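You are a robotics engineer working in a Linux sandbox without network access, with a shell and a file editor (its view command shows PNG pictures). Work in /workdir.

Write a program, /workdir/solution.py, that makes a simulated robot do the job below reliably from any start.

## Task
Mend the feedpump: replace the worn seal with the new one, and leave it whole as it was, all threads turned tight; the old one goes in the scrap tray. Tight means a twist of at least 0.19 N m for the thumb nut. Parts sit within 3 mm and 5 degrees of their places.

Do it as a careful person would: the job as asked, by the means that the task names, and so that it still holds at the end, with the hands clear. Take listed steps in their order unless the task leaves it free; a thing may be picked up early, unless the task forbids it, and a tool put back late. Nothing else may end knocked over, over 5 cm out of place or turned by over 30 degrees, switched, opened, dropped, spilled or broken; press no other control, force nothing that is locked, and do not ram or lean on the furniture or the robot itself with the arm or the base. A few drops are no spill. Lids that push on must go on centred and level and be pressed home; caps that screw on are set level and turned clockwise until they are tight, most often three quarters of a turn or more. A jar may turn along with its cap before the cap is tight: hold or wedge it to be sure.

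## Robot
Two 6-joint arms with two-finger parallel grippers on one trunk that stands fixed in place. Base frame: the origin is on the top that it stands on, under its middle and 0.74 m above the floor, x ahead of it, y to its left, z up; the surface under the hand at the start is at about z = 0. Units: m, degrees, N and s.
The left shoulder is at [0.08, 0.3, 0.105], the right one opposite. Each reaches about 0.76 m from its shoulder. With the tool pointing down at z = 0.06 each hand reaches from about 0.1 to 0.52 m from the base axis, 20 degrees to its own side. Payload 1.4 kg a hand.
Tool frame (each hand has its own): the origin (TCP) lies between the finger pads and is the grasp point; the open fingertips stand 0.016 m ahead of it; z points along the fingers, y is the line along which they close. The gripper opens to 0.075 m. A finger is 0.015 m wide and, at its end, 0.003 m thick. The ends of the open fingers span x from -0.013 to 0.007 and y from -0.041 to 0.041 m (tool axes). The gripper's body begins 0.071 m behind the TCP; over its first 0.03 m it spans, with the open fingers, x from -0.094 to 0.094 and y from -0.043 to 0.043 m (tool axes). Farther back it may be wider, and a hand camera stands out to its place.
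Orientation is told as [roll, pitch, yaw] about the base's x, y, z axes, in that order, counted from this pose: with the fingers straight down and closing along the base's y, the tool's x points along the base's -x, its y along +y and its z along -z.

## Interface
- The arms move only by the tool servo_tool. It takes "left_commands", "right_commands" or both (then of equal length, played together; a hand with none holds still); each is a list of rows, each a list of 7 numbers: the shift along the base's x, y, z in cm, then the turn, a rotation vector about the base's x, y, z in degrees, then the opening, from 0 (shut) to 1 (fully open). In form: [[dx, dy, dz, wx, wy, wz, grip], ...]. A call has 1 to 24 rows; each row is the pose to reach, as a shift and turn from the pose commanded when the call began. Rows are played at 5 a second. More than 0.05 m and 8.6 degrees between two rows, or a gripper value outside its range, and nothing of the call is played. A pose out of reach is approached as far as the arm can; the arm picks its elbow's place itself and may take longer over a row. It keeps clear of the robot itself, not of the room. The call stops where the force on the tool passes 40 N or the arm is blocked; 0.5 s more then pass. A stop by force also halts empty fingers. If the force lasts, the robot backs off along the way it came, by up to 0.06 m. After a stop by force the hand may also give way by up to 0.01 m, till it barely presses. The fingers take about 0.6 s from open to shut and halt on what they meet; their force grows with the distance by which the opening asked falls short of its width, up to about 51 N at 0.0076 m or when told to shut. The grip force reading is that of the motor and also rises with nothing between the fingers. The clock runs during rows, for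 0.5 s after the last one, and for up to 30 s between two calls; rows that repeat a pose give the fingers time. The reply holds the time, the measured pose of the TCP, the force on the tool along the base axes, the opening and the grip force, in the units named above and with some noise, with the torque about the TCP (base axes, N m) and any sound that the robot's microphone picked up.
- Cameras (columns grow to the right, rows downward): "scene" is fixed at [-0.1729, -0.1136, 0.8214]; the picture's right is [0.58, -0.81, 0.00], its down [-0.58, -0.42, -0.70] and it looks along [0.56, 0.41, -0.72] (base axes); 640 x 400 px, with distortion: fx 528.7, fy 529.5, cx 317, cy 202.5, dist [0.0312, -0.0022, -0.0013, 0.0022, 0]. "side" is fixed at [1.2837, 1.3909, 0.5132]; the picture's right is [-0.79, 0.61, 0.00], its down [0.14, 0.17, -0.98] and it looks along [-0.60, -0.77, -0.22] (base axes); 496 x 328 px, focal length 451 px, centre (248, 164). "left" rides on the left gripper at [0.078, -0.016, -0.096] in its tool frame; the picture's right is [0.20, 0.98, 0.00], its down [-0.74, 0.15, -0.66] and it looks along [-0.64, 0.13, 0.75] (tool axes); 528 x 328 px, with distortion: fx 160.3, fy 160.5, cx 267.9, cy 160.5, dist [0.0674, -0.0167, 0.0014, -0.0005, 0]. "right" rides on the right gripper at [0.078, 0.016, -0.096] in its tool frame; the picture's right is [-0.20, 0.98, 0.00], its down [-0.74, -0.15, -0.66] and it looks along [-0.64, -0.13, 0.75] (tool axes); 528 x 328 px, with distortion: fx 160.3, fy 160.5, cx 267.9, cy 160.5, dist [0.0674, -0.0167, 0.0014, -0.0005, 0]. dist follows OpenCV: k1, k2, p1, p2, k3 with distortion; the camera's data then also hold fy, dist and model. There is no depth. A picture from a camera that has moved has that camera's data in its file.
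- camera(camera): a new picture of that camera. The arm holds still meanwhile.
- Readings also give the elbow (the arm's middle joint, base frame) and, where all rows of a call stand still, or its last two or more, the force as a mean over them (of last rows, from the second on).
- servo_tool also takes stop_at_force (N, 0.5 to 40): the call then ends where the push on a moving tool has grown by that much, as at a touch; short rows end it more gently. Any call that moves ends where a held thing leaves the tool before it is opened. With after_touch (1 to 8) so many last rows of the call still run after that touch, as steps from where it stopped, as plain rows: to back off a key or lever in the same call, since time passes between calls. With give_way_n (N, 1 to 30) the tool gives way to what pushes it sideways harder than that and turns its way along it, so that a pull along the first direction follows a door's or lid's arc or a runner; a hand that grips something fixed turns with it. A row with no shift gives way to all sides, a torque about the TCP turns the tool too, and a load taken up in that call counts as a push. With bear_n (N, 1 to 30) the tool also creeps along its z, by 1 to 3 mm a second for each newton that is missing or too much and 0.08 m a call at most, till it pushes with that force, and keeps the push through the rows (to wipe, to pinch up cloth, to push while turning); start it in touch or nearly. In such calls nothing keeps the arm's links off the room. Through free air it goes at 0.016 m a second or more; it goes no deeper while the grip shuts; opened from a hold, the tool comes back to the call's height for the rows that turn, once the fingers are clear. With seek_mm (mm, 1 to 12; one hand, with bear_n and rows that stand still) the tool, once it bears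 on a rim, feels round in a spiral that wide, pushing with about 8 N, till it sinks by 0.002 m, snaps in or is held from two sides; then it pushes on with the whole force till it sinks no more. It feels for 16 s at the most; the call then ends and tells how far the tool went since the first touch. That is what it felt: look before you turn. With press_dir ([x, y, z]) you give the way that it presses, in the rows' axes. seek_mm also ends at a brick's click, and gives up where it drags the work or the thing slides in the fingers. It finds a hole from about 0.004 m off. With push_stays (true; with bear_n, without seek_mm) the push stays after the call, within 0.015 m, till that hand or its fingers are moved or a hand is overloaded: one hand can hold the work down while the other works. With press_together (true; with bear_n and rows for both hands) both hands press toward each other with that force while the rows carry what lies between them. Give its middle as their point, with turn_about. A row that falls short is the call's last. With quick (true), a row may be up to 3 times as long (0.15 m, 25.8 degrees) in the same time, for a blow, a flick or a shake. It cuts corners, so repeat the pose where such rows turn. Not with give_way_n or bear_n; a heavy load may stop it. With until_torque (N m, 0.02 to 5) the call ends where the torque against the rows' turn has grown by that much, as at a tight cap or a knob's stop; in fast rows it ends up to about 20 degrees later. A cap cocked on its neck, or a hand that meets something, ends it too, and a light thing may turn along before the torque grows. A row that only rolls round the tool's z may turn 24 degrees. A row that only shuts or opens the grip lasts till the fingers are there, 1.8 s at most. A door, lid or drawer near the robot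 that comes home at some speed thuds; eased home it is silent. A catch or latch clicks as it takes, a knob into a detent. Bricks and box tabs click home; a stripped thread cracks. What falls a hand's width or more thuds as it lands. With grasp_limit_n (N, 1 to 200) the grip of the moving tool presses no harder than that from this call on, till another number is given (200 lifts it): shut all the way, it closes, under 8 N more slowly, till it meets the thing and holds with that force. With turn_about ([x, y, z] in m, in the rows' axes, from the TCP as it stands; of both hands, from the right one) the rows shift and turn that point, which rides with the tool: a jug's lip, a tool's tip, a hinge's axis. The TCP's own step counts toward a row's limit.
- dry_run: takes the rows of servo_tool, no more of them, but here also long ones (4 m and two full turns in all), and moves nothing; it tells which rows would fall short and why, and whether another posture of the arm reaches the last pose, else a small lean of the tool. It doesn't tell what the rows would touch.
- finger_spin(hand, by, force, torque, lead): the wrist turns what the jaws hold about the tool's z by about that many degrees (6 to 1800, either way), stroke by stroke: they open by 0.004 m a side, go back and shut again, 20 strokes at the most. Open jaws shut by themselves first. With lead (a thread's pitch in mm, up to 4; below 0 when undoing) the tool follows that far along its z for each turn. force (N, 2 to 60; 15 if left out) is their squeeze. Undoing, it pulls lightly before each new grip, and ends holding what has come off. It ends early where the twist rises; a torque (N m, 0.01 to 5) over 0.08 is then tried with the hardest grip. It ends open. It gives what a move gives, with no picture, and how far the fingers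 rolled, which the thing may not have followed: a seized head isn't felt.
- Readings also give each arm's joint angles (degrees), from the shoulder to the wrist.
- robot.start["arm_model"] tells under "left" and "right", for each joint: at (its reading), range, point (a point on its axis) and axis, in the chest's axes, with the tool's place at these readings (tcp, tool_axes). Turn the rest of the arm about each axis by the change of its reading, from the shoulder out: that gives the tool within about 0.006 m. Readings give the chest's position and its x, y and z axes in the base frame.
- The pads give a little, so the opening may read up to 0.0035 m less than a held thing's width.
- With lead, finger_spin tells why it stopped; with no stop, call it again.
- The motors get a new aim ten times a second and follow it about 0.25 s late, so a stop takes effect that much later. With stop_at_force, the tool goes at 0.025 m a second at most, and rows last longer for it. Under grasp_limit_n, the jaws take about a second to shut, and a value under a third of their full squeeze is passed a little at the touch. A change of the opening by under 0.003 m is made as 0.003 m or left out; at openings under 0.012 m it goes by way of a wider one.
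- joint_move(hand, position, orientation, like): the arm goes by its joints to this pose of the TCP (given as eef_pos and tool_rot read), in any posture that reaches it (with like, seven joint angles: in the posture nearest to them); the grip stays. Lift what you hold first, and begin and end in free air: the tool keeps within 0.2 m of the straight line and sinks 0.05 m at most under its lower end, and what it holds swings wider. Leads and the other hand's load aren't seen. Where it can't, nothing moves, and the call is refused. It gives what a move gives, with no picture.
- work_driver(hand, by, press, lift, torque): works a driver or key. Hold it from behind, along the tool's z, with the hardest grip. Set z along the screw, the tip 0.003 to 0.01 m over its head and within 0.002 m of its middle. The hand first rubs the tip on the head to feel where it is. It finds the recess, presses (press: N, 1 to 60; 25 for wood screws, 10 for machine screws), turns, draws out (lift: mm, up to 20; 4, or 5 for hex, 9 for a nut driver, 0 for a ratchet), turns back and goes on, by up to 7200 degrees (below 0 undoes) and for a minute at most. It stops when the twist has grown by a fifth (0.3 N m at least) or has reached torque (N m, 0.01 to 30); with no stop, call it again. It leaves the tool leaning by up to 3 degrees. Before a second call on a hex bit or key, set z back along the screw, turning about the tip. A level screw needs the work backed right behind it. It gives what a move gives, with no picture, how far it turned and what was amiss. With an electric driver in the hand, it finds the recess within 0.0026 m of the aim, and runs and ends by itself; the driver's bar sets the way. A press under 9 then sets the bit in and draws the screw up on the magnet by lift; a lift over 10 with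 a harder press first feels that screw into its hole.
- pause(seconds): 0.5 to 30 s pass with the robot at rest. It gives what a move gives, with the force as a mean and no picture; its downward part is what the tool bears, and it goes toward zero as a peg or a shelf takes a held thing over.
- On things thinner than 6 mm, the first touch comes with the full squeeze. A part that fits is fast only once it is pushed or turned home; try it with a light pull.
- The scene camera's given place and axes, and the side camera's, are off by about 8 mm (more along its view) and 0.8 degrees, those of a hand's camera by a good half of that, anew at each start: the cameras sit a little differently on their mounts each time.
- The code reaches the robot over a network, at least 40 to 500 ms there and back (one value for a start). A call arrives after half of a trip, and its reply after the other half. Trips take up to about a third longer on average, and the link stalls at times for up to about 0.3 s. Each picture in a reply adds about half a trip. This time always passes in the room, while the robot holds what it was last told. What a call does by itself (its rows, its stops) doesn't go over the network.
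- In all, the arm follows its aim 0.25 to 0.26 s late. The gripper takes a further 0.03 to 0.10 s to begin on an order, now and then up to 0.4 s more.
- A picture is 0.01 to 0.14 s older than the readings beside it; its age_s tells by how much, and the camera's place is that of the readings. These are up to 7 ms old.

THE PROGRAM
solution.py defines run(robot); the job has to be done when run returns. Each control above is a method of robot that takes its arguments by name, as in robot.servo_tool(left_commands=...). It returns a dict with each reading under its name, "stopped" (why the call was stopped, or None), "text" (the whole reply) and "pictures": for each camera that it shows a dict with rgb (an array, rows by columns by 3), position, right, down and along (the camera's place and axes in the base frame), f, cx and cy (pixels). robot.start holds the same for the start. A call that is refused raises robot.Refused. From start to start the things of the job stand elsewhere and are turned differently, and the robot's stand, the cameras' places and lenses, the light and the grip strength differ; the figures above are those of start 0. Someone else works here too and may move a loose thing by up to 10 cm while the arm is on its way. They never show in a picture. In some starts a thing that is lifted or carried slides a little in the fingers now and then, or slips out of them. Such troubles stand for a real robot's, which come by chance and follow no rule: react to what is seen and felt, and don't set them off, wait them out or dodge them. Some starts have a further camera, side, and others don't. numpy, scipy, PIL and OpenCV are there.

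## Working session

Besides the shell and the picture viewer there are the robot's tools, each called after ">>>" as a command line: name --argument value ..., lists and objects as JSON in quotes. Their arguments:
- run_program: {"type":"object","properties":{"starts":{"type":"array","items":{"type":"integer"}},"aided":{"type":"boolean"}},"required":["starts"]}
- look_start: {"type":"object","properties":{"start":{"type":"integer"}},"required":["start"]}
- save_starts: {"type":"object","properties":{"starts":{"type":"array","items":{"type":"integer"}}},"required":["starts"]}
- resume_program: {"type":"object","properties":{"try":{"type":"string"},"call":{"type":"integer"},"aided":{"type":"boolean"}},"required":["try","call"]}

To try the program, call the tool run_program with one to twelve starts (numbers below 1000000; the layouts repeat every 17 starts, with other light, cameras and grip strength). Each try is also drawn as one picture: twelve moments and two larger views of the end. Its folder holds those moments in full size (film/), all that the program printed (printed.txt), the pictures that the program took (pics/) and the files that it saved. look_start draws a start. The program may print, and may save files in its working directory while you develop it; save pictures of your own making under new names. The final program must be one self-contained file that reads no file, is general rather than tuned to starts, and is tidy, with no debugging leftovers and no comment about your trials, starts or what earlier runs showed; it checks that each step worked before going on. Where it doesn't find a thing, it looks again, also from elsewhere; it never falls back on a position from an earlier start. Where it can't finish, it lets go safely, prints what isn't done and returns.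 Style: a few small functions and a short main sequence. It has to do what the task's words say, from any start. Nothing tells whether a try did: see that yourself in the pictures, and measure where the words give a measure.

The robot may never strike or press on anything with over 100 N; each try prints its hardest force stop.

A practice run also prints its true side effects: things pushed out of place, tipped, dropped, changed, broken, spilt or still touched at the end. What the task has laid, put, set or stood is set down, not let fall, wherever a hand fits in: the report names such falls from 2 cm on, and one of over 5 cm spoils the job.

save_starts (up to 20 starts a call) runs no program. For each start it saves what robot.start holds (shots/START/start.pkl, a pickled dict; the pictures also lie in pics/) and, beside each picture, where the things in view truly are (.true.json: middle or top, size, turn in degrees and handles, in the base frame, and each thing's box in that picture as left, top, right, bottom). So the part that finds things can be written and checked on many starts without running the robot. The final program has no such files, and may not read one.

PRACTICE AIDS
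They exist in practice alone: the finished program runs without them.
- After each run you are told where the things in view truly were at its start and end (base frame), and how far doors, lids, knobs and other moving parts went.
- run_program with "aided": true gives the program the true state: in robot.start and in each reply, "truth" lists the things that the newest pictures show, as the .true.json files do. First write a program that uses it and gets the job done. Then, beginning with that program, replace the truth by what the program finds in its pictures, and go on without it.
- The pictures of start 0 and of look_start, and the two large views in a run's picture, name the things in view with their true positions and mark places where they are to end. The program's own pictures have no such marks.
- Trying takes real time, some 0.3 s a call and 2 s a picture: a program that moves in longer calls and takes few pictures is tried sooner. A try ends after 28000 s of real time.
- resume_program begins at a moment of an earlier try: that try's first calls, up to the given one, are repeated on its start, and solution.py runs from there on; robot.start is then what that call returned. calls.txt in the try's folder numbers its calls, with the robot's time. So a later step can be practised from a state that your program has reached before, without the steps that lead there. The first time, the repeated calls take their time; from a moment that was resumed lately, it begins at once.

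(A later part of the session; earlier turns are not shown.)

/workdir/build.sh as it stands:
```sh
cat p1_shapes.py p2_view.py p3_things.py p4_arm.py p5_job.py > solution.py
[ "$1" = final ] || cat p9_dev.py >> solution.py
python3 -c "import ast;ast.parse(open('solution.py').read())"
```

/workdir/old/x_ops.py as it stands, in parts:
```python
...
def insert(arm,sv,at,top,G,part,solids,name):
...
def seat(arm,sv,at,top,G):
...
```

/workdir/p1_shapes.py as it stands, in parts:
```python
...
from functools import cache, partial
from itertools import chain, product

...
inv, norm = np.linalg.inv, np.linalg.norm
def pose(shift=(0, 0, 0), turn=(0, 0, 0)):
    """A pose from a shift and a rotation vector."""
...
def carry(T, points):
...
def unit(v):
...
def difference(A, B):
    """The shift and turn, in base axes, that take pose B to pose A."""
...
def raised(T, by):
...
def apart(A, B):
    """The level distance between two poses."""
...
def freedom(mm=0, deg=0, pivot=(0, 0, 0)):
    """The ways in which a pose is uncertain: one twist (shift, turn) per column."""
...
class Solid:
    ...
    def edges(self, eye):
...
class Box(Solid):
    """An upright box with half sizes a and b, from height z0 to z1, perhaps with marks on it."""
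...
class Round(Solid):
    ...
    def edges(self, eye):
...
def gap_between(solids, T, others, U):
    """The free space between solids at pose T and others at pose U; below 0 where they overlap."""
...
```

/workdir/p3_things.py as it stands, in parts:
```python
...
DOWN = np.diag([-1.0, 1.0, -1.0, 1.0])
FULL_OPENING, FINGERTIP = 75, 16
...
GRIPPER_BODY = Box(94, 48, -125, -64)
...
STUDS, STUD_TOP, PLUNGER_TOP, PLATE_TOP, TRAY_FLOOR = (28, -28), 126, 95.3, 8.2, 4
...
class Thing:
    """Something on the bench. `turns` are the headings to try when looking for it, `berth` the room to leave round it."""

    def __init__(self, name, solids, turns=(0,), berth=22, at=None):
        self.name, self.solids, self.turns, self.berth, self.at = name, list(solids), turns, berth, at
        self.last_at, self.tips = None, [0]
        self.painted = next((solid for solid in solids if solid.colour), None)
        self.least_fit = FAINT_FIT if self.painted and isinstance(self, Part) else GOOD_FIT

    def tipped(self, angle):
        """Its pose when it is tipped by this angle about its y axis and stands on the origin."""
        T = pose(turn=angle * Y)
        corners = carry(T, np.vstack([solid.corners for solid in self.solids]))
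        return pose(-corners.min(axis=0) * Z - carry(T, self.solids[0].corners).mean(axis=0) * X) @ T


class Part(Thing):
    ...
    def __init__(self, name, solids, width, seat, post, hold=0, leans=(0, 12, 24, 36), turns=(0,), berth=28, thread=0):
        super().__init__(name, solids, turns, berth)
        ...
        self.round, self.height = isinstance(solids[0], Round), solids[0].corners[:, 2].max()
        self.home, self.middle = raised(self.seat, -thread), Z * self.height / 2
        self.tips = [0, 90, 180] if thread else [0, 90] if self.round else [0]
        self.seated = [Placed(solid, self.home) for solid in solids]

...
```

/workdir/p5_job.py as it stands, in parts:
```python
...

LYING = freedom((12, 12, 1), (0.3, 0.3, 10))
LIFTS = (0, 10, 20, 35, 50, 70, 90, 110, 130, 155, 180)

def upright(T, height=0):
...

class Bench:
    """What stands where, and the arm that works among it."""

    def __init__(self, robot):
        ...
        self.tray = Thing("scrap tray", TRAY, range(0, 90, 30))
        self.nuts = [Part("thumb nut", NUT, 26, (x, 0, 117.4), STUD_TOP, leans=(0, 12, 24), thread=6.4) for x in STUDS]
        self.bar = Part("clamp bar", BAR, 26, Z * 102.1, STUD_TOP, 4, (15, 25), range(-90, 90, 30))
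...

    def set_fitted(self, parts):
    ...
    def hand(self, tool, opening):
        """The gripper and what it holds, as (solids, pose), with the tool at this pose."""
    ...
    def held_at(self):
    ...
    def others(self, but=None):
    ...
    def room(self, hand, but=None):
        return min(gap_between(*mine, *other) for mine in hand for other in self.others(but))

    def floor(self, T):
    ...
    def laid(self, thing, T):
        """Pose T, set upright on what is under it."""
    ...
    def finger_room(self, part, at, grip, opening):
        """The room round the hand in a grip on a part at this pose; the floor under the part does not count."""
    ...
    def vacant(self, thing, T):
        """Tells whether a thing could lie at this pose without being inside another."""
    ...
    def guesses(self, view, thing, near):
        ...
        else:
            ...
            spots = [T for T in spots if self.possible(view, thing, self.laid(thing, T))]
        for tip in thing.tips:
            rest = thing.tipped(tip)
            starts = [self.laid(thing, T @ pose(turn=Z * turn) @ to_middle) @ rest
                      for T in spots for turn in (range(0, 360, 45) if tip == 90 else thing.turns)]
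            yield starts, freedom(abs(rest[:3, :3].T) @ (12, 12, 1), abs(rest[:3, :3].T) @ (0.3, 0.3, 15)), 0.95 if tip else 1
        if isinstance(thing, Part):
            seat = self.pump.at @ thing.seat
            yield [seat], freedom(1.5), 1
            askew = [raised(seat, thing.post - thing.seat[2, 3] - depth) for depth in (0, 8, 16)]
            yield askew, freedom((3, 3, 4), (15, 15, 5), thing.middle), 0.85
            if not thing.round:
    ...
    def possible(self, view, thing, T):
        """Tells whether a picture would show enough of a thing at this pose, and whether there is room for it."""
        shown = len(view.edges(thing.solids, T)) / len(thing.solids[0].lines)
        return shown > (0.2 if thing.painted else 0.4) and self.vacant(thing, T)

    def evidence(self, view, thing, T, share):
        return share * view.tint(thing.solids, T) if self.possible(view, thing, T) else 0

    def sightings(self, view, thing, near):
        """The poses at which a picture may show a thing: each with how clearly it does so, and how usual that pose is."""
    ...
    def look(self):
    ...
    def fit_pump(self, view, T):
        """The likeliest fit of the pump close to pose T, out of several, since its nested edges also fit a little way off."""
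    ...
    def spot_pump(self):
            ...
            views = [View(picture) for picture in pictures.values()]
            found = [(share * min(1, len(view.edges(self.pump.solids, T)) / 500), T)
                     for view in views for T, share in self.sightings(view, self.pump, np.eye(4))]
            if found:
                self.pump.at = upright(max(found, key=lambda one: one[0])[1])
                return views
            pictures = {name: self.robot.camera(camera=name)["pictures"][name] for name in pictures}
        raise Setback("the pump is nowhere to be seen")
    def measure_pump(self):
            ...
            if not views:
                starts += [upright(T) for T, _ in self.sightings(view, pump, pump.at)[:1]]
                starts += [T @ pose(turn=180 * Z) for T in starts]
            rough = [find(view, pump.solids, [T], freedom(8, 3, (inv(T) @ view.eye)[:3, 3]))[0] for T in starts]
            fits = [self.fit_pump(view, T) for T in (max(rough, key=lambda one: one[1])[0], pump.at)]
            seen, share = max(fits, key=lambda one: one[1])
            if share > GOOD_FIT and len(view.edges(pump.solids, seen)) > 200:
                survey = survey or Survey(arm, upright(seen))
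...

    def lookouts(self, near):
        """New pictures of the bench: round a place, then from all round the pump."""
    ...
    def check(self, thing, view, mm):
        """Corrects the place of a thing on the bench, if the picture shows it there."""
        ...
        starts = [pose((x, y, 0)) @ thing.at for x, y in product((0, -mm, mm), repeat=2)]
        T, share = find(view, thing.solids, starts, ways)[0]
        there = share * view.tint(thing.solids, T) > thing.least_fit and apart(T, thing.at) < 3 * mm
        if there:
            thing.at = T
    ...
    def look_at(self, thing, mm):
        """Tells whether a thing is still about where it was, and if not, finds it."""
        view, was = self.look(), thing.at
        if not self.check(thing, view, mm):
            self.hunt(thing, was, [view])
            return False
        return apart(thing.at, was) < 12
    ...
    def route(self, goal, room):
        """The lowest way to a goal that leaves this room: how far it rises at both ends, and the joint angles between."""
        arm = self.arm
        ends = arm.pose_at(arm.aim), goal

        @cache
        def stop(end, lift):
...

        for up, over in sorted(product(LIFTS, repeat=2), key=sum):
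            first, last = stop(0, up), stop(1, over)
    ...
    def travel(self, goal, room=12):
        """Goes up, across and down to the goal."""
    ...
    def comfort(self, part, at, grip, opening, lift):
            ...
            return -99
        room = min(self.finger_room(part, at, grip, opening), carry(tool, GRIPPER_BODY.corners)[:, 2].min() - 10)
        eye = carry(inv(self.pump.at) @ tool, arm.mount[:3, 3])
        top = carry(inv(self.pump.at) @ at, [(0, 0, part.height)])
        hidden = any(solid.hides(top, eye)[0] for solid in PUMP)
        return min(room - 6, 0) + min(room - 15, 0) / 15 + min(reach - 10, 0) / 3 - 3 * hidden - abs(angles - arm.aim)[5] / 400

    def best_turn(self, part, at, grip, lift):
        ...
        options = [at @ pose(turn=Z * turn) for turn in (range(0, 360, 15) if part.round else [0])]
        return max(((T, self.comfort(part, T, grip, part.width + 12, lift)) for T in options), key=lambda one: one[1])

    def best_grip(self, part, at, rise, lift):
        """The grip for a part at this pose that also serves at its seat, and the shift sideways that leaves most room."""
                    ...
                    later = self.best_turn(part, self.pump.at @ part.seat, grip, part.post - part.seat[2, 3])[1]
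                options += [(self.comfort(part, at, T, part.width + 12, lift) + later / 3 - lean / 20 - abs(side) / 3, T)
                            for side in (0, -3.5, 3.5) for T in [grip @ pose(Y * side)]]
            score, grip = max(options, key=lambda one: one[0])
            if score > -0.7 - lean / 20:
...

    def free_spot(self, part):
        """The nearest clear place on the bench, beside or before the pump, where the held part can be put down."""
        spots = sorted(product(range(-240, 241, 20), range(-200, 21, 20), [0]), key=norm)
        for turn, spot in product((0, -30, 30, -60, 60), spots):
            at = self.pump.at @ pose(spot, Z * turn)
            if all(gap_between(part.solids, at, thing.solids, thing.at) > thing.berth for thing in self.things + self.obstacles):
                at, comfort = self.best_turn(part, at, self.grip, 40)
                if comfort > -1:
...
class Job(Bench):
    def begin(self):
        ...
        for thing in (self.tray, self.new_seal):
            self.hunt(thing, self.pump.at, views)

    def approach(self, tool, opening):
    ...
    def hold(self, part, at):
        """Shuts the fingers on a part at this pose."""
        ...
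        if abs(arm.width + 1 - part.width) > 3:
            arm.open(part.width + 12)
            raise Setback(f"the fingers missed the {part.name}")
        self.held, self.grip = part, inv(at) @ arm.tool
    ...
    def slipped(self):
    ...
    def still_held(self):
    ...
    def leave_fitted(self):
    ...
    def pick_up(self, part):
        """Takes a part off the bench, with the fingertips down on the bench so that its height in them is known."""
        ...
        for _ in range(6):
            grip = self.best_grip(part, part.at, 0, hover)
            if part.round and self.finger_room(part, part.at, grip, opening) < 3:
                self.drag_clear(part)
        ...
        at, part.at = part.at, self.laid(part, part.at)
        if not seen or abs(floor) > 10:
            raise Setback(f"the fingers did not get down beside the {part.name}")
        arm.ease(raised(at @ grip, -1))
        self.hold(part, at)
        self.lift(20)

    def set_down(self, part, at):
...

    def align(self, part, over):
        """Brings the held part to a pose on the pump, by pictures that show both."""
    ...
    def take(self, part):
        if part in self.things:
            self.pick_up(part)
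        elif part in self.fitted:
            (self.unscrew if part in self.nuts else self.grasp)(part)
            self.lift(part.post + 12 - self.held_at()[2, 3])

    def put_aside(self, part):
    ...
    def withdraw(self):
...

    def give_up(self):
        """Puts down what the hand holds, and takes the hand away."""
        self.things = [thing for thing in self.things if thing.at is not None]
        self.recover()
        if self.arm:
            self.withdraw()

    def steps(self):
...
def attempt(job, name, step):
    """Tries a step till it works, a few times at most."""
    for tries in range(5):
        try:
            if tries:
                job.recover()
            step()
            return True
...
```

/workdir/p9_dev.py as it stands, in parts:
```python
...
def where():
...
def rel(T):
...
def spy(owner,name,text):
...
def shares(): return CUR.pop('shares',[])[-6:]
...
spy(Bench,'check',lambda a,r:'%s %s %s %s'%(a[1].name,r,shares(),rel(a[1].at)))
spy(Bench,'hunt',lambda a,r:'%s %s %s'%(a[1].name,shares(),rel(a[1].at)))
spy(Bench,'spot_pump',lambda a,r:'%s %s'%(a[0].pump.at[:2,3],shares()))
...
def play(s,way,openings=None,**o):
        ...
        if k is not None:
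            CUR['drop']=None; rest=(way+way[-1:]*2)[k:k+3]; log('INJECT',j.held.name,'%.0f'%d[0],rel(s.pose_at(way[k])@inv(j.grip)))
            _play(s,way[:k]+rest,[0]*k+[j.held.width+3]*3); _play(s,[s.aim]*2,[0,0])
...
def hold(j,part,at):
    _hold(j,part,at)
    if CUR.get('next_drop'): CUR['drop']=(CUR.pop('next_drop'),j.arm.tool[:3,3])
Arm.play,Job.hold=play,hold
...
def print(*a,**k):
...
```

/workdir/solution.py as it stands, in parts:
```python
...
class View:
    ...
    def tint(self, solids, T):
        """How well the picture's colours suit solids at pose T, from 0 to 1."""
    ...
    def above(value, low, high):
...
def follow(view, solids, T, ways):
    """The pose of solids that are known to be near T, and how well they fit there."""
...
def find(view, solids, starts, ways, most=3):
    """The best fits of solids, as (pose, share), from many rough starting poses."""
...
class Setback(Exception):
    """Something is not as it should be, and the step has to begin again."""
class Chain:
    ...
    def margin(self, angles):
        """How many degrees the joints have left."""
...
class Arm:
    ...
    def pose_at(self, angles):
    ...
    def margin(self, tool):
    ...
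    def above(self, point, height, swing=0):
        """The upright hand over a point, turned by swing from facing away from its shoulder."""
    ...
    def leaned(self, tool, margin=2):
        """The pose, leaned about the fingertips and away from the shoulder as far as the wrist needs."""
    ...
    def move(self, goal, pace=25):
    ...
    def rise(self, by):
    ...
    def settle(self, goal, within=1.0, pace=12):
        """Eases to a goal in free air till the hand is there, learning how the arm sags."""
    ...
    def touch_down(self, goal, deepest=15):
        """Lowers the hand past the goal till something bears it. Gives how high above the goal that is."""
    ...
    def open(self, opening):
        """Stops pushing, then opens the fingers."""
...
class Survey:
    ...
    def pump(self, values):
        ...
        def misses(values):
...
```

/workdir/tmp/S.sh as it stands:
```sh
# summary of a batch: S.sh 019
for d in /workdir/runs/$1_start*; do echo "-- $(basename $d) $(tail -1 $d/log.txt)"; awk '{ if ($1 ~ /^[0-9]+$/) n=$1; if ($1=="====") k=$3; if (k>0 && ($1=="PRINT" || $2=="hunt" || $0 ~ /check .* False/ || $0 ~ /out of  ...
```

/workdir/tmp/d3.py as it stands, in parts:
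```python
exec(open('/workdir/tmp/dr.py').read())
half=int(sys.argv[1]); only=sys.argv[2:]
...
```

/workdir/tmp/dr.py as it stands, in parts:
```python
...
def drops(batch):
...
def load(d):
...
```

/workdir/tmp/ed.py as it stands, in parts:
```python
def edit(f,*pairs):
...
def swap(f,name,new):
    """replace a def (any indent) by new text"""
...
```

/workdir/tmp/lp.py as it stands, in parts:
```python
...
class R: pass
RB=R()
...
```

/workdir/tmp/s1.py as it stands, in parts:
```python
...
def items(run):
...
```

View /workdir/tmp/o.png

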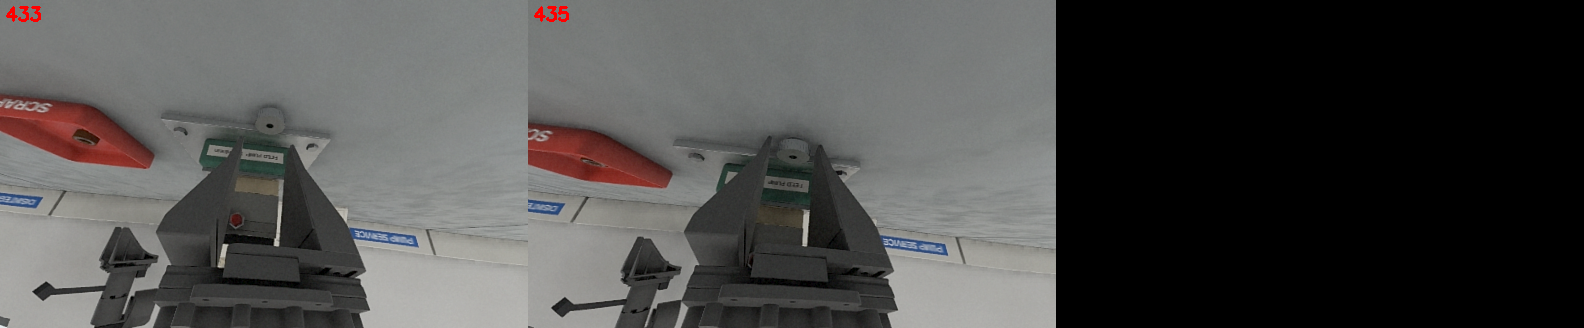

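```bash
cd /workdir/tmp && cat > e35.py <<'EOF'
from ed import *
edit('p3_things.py',
("""        self.last_at, self.tips = None, [0]
""","""        self.last_at, self.tips, self.middle = None, {0: 1}, solids[0].corners.mean(axis=0)
"""),
("""    \"\"\"Something on the bench. `turns` are the headings to try when looking for it, `berth` the room to leave round it.\"\"\"
""","""    \"\"\"Something on the bench. `turns` are the headings to try when looking for it, `berth` the room to leave round it.

    `tips` holds the tilts at which it can lie, each with the weight to give to a sighting of it so.
    \"\"\"
"""),
("""carry(T, self.solids[0].corners).mean(axis=0) * X) @ T""","""carry(T, self.middle) * X) @ T"""),
("""        self.home, self.middle = raised(self.seat, -thread), Z * self.height / 2
        self.tips = [0, 90, 180] if thread else [0, 90] if self.round else [0]
""","""        self.home, self.envelope, self.misses = raised(self.seat, -thread), Box(45, 36, 0, post + self.height), []
        self.tips = {0: 1, 90: 0.95, 180: 1.25} if thread else {0: 1, 90: 0.95} if self.round else {0: 1}
"""))
f='p5_job.py'
edit(f,
("""LYING = freedom((12, 12, 1), (0.3, 0.3, 10))
""","""ROUND_THE_PUMP = [(0, -120, 0), (-130, -50, 0), (130, -50, 0), (-130, 70, 0), (110, 70, 0), (0, 0, 0), (-90, -210, 0), (90, -210, 0)]
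"""),
("""class Bench:
""","""def tilt(T):
    return np.degrees(np.arccos(np.clip(T[2, 2], -1, 1)))


def best(options, default=None):
    \"\"\"Out of pairs of an option and its score, the one with the highest score.\"\"\"
    return max(options, key=lambda option: option[1], default=default)


class Bench:
"""),
("leans=(0, 12, 24), thread=6.4","thread=6.4"),
("""        return min(gap_between(*mine, *other) for mine in hand for other in self.others(but))
""","""        \"\"\"The free space round the hand. A missing part may be anywhere on its post.\"\"\"
        missing = [([part.envelope], self.pump.at) for part in self.things if isinstance(part, Part) and part.at is None]
        return min(gap_between(*mine, *other) for mine in hand for other in self.others(but) + missing)

    def on_post(self, thing, T):
        return isinstance(thing, Part) and apart(T, self.pump.at @ thing.seat) < 12 and T[2, 3] > thing.home[2, 3] - 4

    def at_seat(self, part, T):
        return self.on_post(part, T) and T[2, 3] < part.seat[2, 3] + 3 and tilt(T) < 6

    def askew(self, thing, T):
        return tilt(T) > 6 or (T - self.laid(thing, T))[2, 3] > 10
"""),
("""        for tip in thing.tips:
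""","""        for tip, usual in thing.tips.items():
"""),
("(0.3, 0.3, 15)), 0.95 if tip else 1","(0.3, 0.3, 15)), usual"),
("""            askew = [raised(seat, thing.post - thing.seat[2, 3] - depth) for depth in (0, 8, 16)]
            yield askew, freedom""","""            hanging = [raised(seat, up) for up in np.arange(thing.post - seat[2, 3], 4, -8)]
            yield hanging, freedom"""),
("and self.vacant(thing, T)\n","and (self.on_post(thing, T) or self.vacant(thing, T))\n"),
("""        return share * view.tint(thing.solids, T) if self.possible(view, thing, T) else 0
""","""        \"\"\"How clearly a picture shows a thing at this pose. A stud fills the dark holes of a part that is on it.\"\"\"
        filled = self.on_post(thing, T) and thing.post == STUD_TOP
        return share * (filled or view.tint(thing.solids, T)) if self.possible(view, thing, T) else 0
"""),
("""            found = [(share * min(1, len(view.edges(self.pump.solids, T)) / 500), T)
                     for view in views for T, share in self.sightings(view, self.pump, np.eye(4))]
            if found:
                self.pump.at = upright(max(found, key=lambda one: one[0])[1])
                return views
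""","""            found = [(T, share * min(1, len(view.edges(self.pump.solids, T)) / 500))
                     for view in views for T, share, _ in self.sightings(view, self.pump, np.eye(4))]
            if found:
                self.pump.at = upright(best(found)[0])
                return
"""),
("for T, _ in self.sightings(view, pump, pump.at)[:1]]","for T, *_ in self.sightings(view, pump, pump.at)[:1]]"),
("""            fits = [self.fit_pump(view, T) for T in (max(rough, key=lambda one: one[1])[0], pump.at)]
            seen, share = max(fits, key=lambda one: one[1])
""","""            seen, share = best(self.fit_pump(view, T) for T in (best(rough)[0], pump.at))
"""),
("""        T, share = find(view, thing.solids, starts, ways)[0]
        there = share * view.tint(thing.solids, T) > thing.least_fit and apart(T, thing.at) < 3 * mm
""","""        T, share = find(view, thing.solids, starts, level(ways, thing.at))[0]
        there = share * self.tint(view, thing, T) > thing.least_fit and apart(T, thing.at) < 3 * mm
"""),
("""        \"\"\"How clearly a picture shows a thing at this pose. A stud fills the dark holes of a part that is on it.\"\"\"
        filled = self.on_post(thing, T) and thing.post == STUD_TOP
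        return share * (filled or view.tint(thing.solids, T)) if self.possible(view, thing, T) else 0
""","""        return share * self.tint(view, thing, T) if self.possible(view, thing, T) else 0
"""),
("""    def evidence(self""","""    def tint(self, view, thing, T):
        \"\"\"How well the colours suit a thing at this pose. The dark holes of a part do not show while it is on the studs.\"\"\"
        return 1 if self.on_post(thing, T) and thing.post == STUD_TOP else view.tint(thing.solids, T)

    def evidence(self"""),
("freedom(abs(rest[:3, :3].T) @ (12, 12, 1), abs(rest[:3, :3].T) @ (0.3, 0.3, 15))","level(freedom((12, 12, 1), (0.3, 0.3, 15)), rest)"),
("""def tilt(T):""","""def level(ways, T):
    \"\"\"Ways along level axes, told in the frame of a thing at pose T.\"\"\"
    return np.kron(np.eye(2), (inv(upright(T)) @ T)[:3, :3].T) @ ways


def tilt(T):"""),
("""        view, was = self.look(), thing.at
        if not self.check(thing, view, mm):
            self.hunt(thing, was, [view])
""","""        was = thing.at
        if not self.check(thing, self.look(), mm):
            self.hunt(thing, was)
"""),
("key=sum):","key=lambda lifts: sum(lifts) + 2 * max(lifts + heights)):"),
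("""        ends = arm.pose_at(arm.aim), goal
""","""        ends = arm.pose_at(arm.aim), goal
        heights = np.array([T[2, 3] for T in ends])
"""),
("""        room = min(self.finger_room(part, at, grip, opening), carry(tool, GRIPPER_BODY.corners)[:, 2].min() - 10)
""","""        room = self.finger_room(part, at, grip, opening)
"""),
("""        return min(room - 6, 0) + min(room - 15, 0) / 15 + min(reach - 10, 0) / 3 - 3 * hidden - abs(angles - arm.aim)[5] / 400
""","""        missed = sum(norm(difference(tool, T)) < 20 for T in part.misses)
        return min(room - 6, 0) + min(room - 15, 0) / 15 + min(reach - 10, 0) / 3 - 3 * hidden - 3 * missed - abs(angles - arm.aim)[5] / 400
"""),
("""        return max(((T, self.comfort(part, T, grip, part.width + 12, lift)) for T in options), key=lambda one: one[1])
""","""        return best((T, self.comfort(part, T, grip, part.width + 12, lift)) for T in options)
"""),
("""                options += [(self.comfort(part, at, T, part.width + 12, lift) + later / 3 - lean / 20 - abs(side) / 3, T)
""","""                options += [(T, self.comfort(part, at, T, part.width + 12, lift) + later / 3 - lean / 20 - abs(side) / 3)
"""),
("score, grip = max(options, key=lambda one: one[0])","grip, score = best(options)"),
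("""    def free_spot(self""","""    def righting_grip(self, part, opening):
        \"\"\"A grip for a part that lies askew, and the part's pose over the bench once the hand leans the other way.\"\"\"
        middle, options = carry(part.at, part.middle), []
        foot = pose(middle - 3 * Z) @ pose(turn=difference(upright(part.at), np.eye(4))[3:])
        for turn, lean in product(range(0, 360, 15), RIGHTING_LEANS):
            grip = inv(part.at) @ foot @ part.grip(lean, turn)
            skew = abs(grip[2, 1]) if part.round else norm(grip[[0, 2], 1])
            comfort = self.comfort(part, part.at, grip, opening, 30) if skew < 0.6 else -99
            rests = [(part.grip(other, turn) @ inv(grip), abs(lean) + abs(other)) for other in RIGHTING_LEANS if comfort > -8]
            options += [((grip, rest), comfort - 20 * skew - tilt(rest) / 4 - leans / 20) for rest, leans in rests]
        if not options:
            raise Setback(f"the fingers find no way to the {part.name}")
        grip, rest = best(options)[0]
        return grip, raised(rest, max(0, -carry(rest, part.solids[0].corners)[:, 2].min()))

    def free_spot(self"""),
("""LIFTS = (""","""RIGHTING_LEANS = (-40, -20, 0, 20, 40)
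LIFTS = ("""),
("""            if all(gap_between(part.solids, at, thing.solids, thing.at) > thing.berth for thing in self.things + self.obstacles):
""","""            if all(gap_between(part.solids, at, thing.solids, thing.at) > thing.berth for thing in known):
"""),
("""        spots = sorted(product(range(-240""","""        known = [thing for thing in self.things + self.obstacles if thing.at is not None]
        spots = sorted(product(range(-240"""),
("self.hunt(thing, self.pump.at, views)","self.hunt(thing, self.pump.at, views, within=500)"),
("""            arm.open(part.width + 12)
            raise Setback(f"the fingers missed""","""            part.misses.append(arm.tool)
            arm.open(part.width + 12)
            raise Setback(f"the fingers missed"""),
("seen, share = max(fits, key=lambda one: one[1])\n            if share > max(","seen, share = best(fits)\n            if share > max("),
("""            grip = self.best_grip(part, part.at, 0, hover)
            if part.round and self.finger_room""","""            if self.askew(part, part.at):
                raise Setback(f"the {part.name} lies askew")
            grip = self.best_grip(part, part.at, 0, hover)
            if part.post == PLUNGER_TOP and self.finger_room"""),
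("""        if not seen or abs(floor) > 10:
""","""        if not seen or abs(floor) > 10:
            part.misses.append(arm.tool)
"""),
("""        self.hold(part, at)
        self.lift(20)
""","""        self.hold(part, at)
"""),
("""    def align(self""","""    def put_right(self, part):
        \"\"\"Takes a part that lies askew and puts it down in the open, turned toward upright.\"\"\"
        arm, opening = self.arm, part.width + 14
        grip, rest = self.righting_grip(part, opening)
        self.approach(arm.leaned(raised(part.at @ grip, part.height + 20)), opening)
        if self.look_at(part, 6):
            arm.touch_down(part.at @ grip, 5)
            self.hold(part, part.at)
            self.lift()
            self.grip = rest @ self.grip
            self.set_down(part, self.free_spot(part))
            self.hunt(part, part.at)

    def align(self"""),
("""            self.pick_up(part)
        elif part in self.fitted:
            (self.unscrew if part in self.nuts else self.grasp)(part)
            self.lift(part.post + 12 - self.held_at()[2, 3])
""","""            self.pick_up(part)
        elif part in self.fitted:
            (self.unscrew if part in self.nuts else self.grasp)(part)
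        self.lift()
"""),
("for tries in range(5):","for tries in range(6):"),
)
swap(f,'lift','''
    def lift(self):
        """Lifts the held part straight up, off its post or the bench, and makes up for its weight."""
        arm, part, at = self.arm, self.held, self.held_at()
        goal = arm.leaned(raised(arm.tool, max(part.post + 12 - at[2, 3], 12) if self.on_post(part, at) else 20))
        arm.move(goal, pace=8)
        if (goal - arm.tool)[2, 3] > 5:
            arm.settle(goal, 3)
        self.still_held()
''')
swap(f,'lookouts','''
    def lookouts(self, place):
        """New pictures of a place from three sides, each from as low as there is room."""
        arm = self.arm
        for swing in (0, 90, -90):
            tools = (arm.leaned(arm.above(place, height, swing)) for height in range(80, 221, 20))
            tool = next((T for T in tools if arm.margin(T) > 1 and self.room(self.hand(T, arm.width)) > 12), None)
            if tool is not None and self.route(tool, 12):
                self.travel(tool)
                yield self.look()

    def rank(self, thing, leads, views):
        """The poses of these leads, each scored by the three pictures that show it best. Each lead keeps its evidence."""
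        for T, _, signs in leads:
            signs += [self.evidence(view, thing, *follow(view, thing.solids, T, freedom(2, 1.5, thing.middle))) for view in views[len(signs):]]
        return [(T, weight * sum(sorted(signs)[-3:])) for T, weight, signs in leads]
''')
swap(f,'hunt','''
    def hunt(self, thing, near, views=(), within=60):
        """Looks for a thing, first near a place and then all round the pump, till pictures from close by agree on its pose."""
        place, seen, leads, visited = near[:3, 3], [], [], []
        places = [place, place + 55 * unit(place - self.arm.chain.shoulder), *carry(self.pump.at, ROUND_THE_PUMP)]
        thing.at, thing.last_at = None, near
        while places and len(visited) < 15:
            visited.append(pose(places.pop(0)))
            for view in views or self.lookouts(visited[-1][:3, 3]):
                seen.append(view)
                leads += [(T, usual / (1 + (apart(T, near) / 400) ** 2), []) for T, _, usual in self.sightings(view, thing, near)]
            views, ranked = (), self.rank(thing, leads, seen)
            T, score = best(ranked, (near, 0))
            far, promise = best([one for one in ranked if all(apart(one[0], U) > within for U in visited)], (near, 0))
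            if score > max(promise, 1.3):
                T = T if T[:2, 0] @ near[:2, 0] > 0 else T @ pose(turn=180 * Z)
                thing.at = T if self.askew(thing, T) else self.laid(thing, T)
                return
            if promise > 0.8:
                places.insert(0, far[:3, 3])
        raise Setback(f"the {thing.name} is nowhere to be seen")
''')
swap(f,'recover','''
    def get_clear(self):
        """Gets the hand free and clear after a setback."""
        arm, part = self.arm, self.held
        if self.slipped():
            self.held, part.at, part.last_at = None, None, self.held_at()
            self.things.append(part)
        elif part and self.at_seat(part, self.held_at()):
            self.leave_fitted()
        elif part:
            self.put_aside(part)
            part.at, part.last_at = None, part.at
        arm.open(np.clip(1.3 * arm.width, 38, FULL_OPENING))
        arm.rise(25)

    def retrieve(self, thing):
        """Finds a thing if it is missing, and puts it right if it lies askew. It may also have fallen onto its seat."""
        if thing.at is None:
            self.hunt(thing, thing.last_at)
        for _ in range(5):
            if not self.askew(thing, thing.at):
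                return
            if self.at_seat(thing, thing.at):
                self.things.remove(thing)
                return self.set_fitted(self.fitted + [thing])
            self.put_right(thing)
        raise Setback(f"the {thing.name} does not stand upright")

    def recover(self):
        if self.arm:
            self.get_clear()
            for thing in [thing for thing in self.things if thing.last_at is not None]:
                self.retrieve(thing)
''')
swap(f,'give_up','''
    def give_up(self):
        """Puts down what the hand holds, and takes the hand away."""
        if self.arm:
            self.get_clear()
            self.withdraw()
''')
edit(f,("""            if tries:
                job.recover()
            step()""","""            if tries and step != job.give_up:
                job.recover()
            step()"""))
edit('p1_shapes.py',("from itertools import chain, product","from itertools import product"))
EOF
python3 e35.py && cd .. && sh build.sh && python3 -m pyflakes solution.py 2>/dev/null | head; grep -n "chain(" p*.py | grep -v "Chain"
```

```text
(no output)
```

```bash
cd /workdir/tmp && cat > e36.py <<'EOF'
from ed import *
edit('p5_job.py',
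("""        middle, options = carry(part.at, part.middle), []
        foot = pose(middle - 3 * Z) @ pose(turn=difference(upright(part.at), np.eye(4))[3:])
""","""        middle, options = part.at @ pose(part.middle), []
        foot = upright(middle, middle[2, 3] - 3)
"""))
EOF
python3 e36.py
cat > d4.py <<'EOF'
exec(open('/workdir/tmp/dr.py').read())
half=int(sys.argv[1]); only=sys.argv[2:]
D=drops('024'); runs=sorted({d['run'] for d in D})
def rebuild(j0):
    RB.start=None; j=Job(RB); j.arm=j0.arm; j.pump.at=j0.pump.at; j.tray.at=j0.tray.at; j.obstacles=j0.obstacles
    A=lambda q:[*q.nuts,q.bar,q.head,q.collar,q.worn_seal,q.new_seal]; M=dict(zip(A(j0),A(j)))
    for o,p in M.items(): p.at=o.at
    j.things=[j.pump,j.tray]+[M[o] for o in j0.things if o in M]; j.set_fitted([M[o] for o in j0.fitted]); return j,A(j)
for d in D:
    key=d['run'][9:]+'.%d'%d['n']
    if runs.index(d['run'])%2!=half or d['at'][2]<0 or only and key not in only: continue
    j0,vs=load(d); j,parts=rebuild(j0)
    part=next(p for p in parts if p.name==d['name'] and p not in j.things and p not in j.fitted)
    for v in vs: v.screens=v.screens[:1]+j.others()
    j.things.append(part); j.lookouts=lambda p:[]; t0=time.time(); R=[]
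    rank=j.rank; j.rank=lambda *a:(R.append(rank(*a)),R[-1])[1]
    try: j.hunt(part,j.pump.at@pose(d['hand']),vs,500)
    except Setback as e: print('NONE',key,d['name'],d['at'],d['tilt'],'%.2f'%best(R[-1],(0,0))[1],flush=True); continue
    q=inv(j.pump.at)@part.at; s='%s %s z%d t%d | %s t%.0f %.2f seat %d askew %d'%(key,d['name'],d['at'][2],d['tilt'],(carry(q,Z*part.height/2)-d['at']).round(),tilt(q),best(R[-1])[1],j.at_seat(part,part.at),j.askew(part,part.at))
    t1=time.time()
    if j.askew(part,part.at) and not j.at_seat(part,part.at):
        try:
            g,rest=j.righting_grip(part,part.width+14); tool=inv(j.pump.at)@part.at@g
            s+=' grip z %s comf %.1f rest tilt %.0f z %.0f'%(tool[:3,2].round(2),j.comfort(part,part.at,g,part.width+14,30),tilt(rest),(rest@g)[2,3])
            j.things.remove(part); j.held,j.grip=part,rest@g; s+=' spot %s'%(inv(j.pump.at)@j.free_spot(part))[:2,3]
        except Setback as e: s+=' '+str(e)
    print(s,'%.0fs %.0fs'%(t1-t0,time.time()-t1),flush=True)
EOF
export OMP_NUM_THREADS=1 OPENBLAS_NUM_THREADS=1; K="3.6 0.5 1.5 2.5 2.6 3.4 4.5 2.3 4.4 0.6 1.6 14.5 14.1 8.1 2.2 0.1 3.1 10.1 8.2 3.7 3.3 0.8 2.1"; (python3 d4.py 0 $K > d4_0.txt 2>&1 &) ; python3 d4.py 1 $K > d4_1.txt 2>&1; sleep 100; cat d4_0.txt d4_1.txt
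```

```text
0.1 thumb nut z7 t0 | [ 2. -3. -1.] t0 1.78 seat 0 askew 0 22s 0s
0.5 pump head z82 t0 | [ 4. -1.  1.] t0 1.99 seat 1 askew 1 22s 0s
0.6 pump head z25 t18 | [ 6. -1.  0.] t18 1.44 seat 0 askew 1 grip z [-0.  0. -1.] comf -0.1 rest tilt 18 z 39 spot [ 160. -120.] 44s 1s
0.8 worn seal z13 t0 | [-0.  1.  0.] t0 2.09 seat 0 askew 0 20s 0s
10.1 thumb nut z127 t25 | [0. 0. 5.] t25 2.07 seat 0 askew 1 grip z [ 0. -0. -1.] comf -1.4 rest tilt 5 z 18 spot [ -60. -100.] 7s 1s
3.1 thumb nut z7 t0 | [-0.  3. -1.] t0 2.39 seat 0 askew 0 26s 0s
3.3 clamp bar z12 t11 | [ 4. -1. -8.] t0 2.40 seat 0 askew 0 57s 0s
3.4 pump head z82 t0 | [1. 4. 1.] t0 2.39 seat 1 askew 1 27s 0s
3.6 seal collar z85 t0 | [-2.  2. -1.] t0 2.63 seat 1 askew 1 7s 0s
3.7 seal collar z11 t90 | [ 2.  4. -1.] t90 2.54 seat 0 askew 1 grip z [ 0.33  0.07 -0.94] comf -7.4 rest tilt 45 z 23 spot [ -60. -140.] 14s 1s
8.1 thumb nut z7 t180 | [-1. -1. -1.] t180 2.61 seat 0 askew 1 grip z [ 0.02  0.64 -0.77] comf -0.0 rest tilt 100 z 26 spot [  40. -100.] 25s 1s
8.2 thumb nut z128 t29 | [ 2. -1.  2.] t31 2.03 seat 0 askew 1 grip z [-0.25  0.23 -0.94] comf -0.5 rest tilt 11 z 18 spot [-120.   -0.] 8s 1s
1.5 pump head z82 t0 | [ 2.  1. -1.] t0 2.24 seat 1 askew 1 21s 0s
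1.6 pump head z134 t7 | [ 2.  1. -0.] t7 1.96 seat 0 askew 1 grip z [-0.  0. -1.] comf -2.0 rest tilt 7 z 38 spot [ 240. -120.] 21s 1s
14.1 thumb nut z7 t180 | [ 1. -0. -1.] t180 2.99 seat 0 askew 1 grip z [ 0.28  0.58 -0.77] comf -0.0 rest tilt 100 z 26 spot [   0. -100.] 26s 2s
14.5 pump head z141 t11 | [ 1.  1. -1.] t11 2.06 seat 0 askew 1 grip z [ 0.  0. -1.] comf -2.0 rest tilt 11 z 41 spot [ 180. -120.] 20s 2s
2.1 thumb nut z7 t0 | [ 1.  0. -1.] t0 2.04 seat 0 askew 0 20s 0s
2.2 thumb nut z7 t180 | [ 2. -1. -1.] t180 2.02 seat 0 askew 1 grip z [ 0.35  0.54 -0.77] comf -7.4 rest tilt 100 z 26 spot [  60. -100.] 19s 1s
2.3 clamp bar z107 t0 | [ 1. -0. -2.] t0 1.32 seat 1 askew 1 20s 0s
2.5 pump head z82 t0 | [-2.  2.  1.] t0 1.82 seat 1 askew 1 22s 0s
2.6 pump head z82 t0 | [ 1.  0. -1.] t0 1.81 seat 1 askew 1 22s 0s
4.4 clamp bar z107 t0 | [ 0.  1. -0.] t0 1.45 seat 1 askew 1 23s 0s
4.5 pump head z82 t0 | [0. 2. 0.] t0 1.86 seat 1 askew 1 25s 0s
```

```bash
cd /workdir/tmp && cat > e37.py <<'EOF'
from ed import *
edit('p5_job.py',
("yield [seat], freedom(1.5), 1\n","yield [seat], freedom(1.5), 1.15\n"),
("comfort - 20 * skew - tilt(rest) / 4","3 * comfort - 20 * skew - tilt(rest) / 4"))
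edit('p9_dev.py',
("""    if CUR.get('next_drop')""","""    if CUR['cfg'].get('drops'):
        rng=CUR.setdefault('rng',np.random.default_rng(int(abs(j.arm.offsets[1])*1e4))); CUR['drop']=None
        p=CUR['cfg']['drops']*CUR['cfg'].get('weights',{}).get(part.name,1)
        if rng.random()<p and CUR.get('dropped',0)<CUR['cfg'].get('most',4) and 'put_right' not in where():
            CUR['next_drop']=rng.uniform(35,100)
    if CUR.get('next_drop')"""),
("CUR['drop']=None; rest=","CUR['drop']=None; CUR['dropped']=CUR.get('dropped',0)+1; rest="),
("spy(Bench,'hunt',lambda a,r:'%s %s %s'%(a[1].name,shares(),rel(a[1].at)))","""spy(Bench,'hunt',lambda a,r:'%s %s'%(a[1].name,rel(a[1].at)))
spy(Bench,'rank',lambda a,r:'%d leads %s'%(len(r),' '.join('%s t%.0f %.2f;'%((inv(a[0].pump.at)@T)[:3,3].round(),tilt(T),s) for T,s in sorted(r,key=lambda o:-o[1])[:2])))
spy(Bench,'righting_grip',lambda a,r:'%s comf %.1f rest tilt %.0f'%(rel(a[1].at@r[0]@DOWN),a[0].comfort(a[1],a[1].at,r[0],a[2],30),tilt(r[1])))"""))
EOF
python3 e37.py && cd .. && echo '{"drops":0.3,"most":4}' > dev.json && sh build.sh && sed -i 's/\$1=="PRINT" || /$1=="INJECT" || $2=="righting_grip" || $1=="PRINT" || /; s/Not done|whole again/Not done|whole again|injected/' tmp/S.sh && cat tmp/S.sh
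```

```text
# summary of a batch: S.sh 019
for d in /workdir/runs/$1_start*; do echo "-- $(basename $d) $(tail -1 $d/log.txt)"; awk '{ if ($1 ~ /^[0-9]+$/) n=$1; if ($1=="====") k=$3; if (k>0 && ($1=="INJECT" || $2=="righting_grip" || $1=="PRINT" || $2=="hunt" || $0 ~ /check .* False/ || $0 ~ /out of reach, app/ || $0 ~ /REFUSED/) && $0 !~ /Not done|whole again|injected/) print k, n, $0 }' $d/log.txt | sed 's/   */ /g' | cut -c1-${2:-130} | uniq -f2 | head -${3:-8}; done
```

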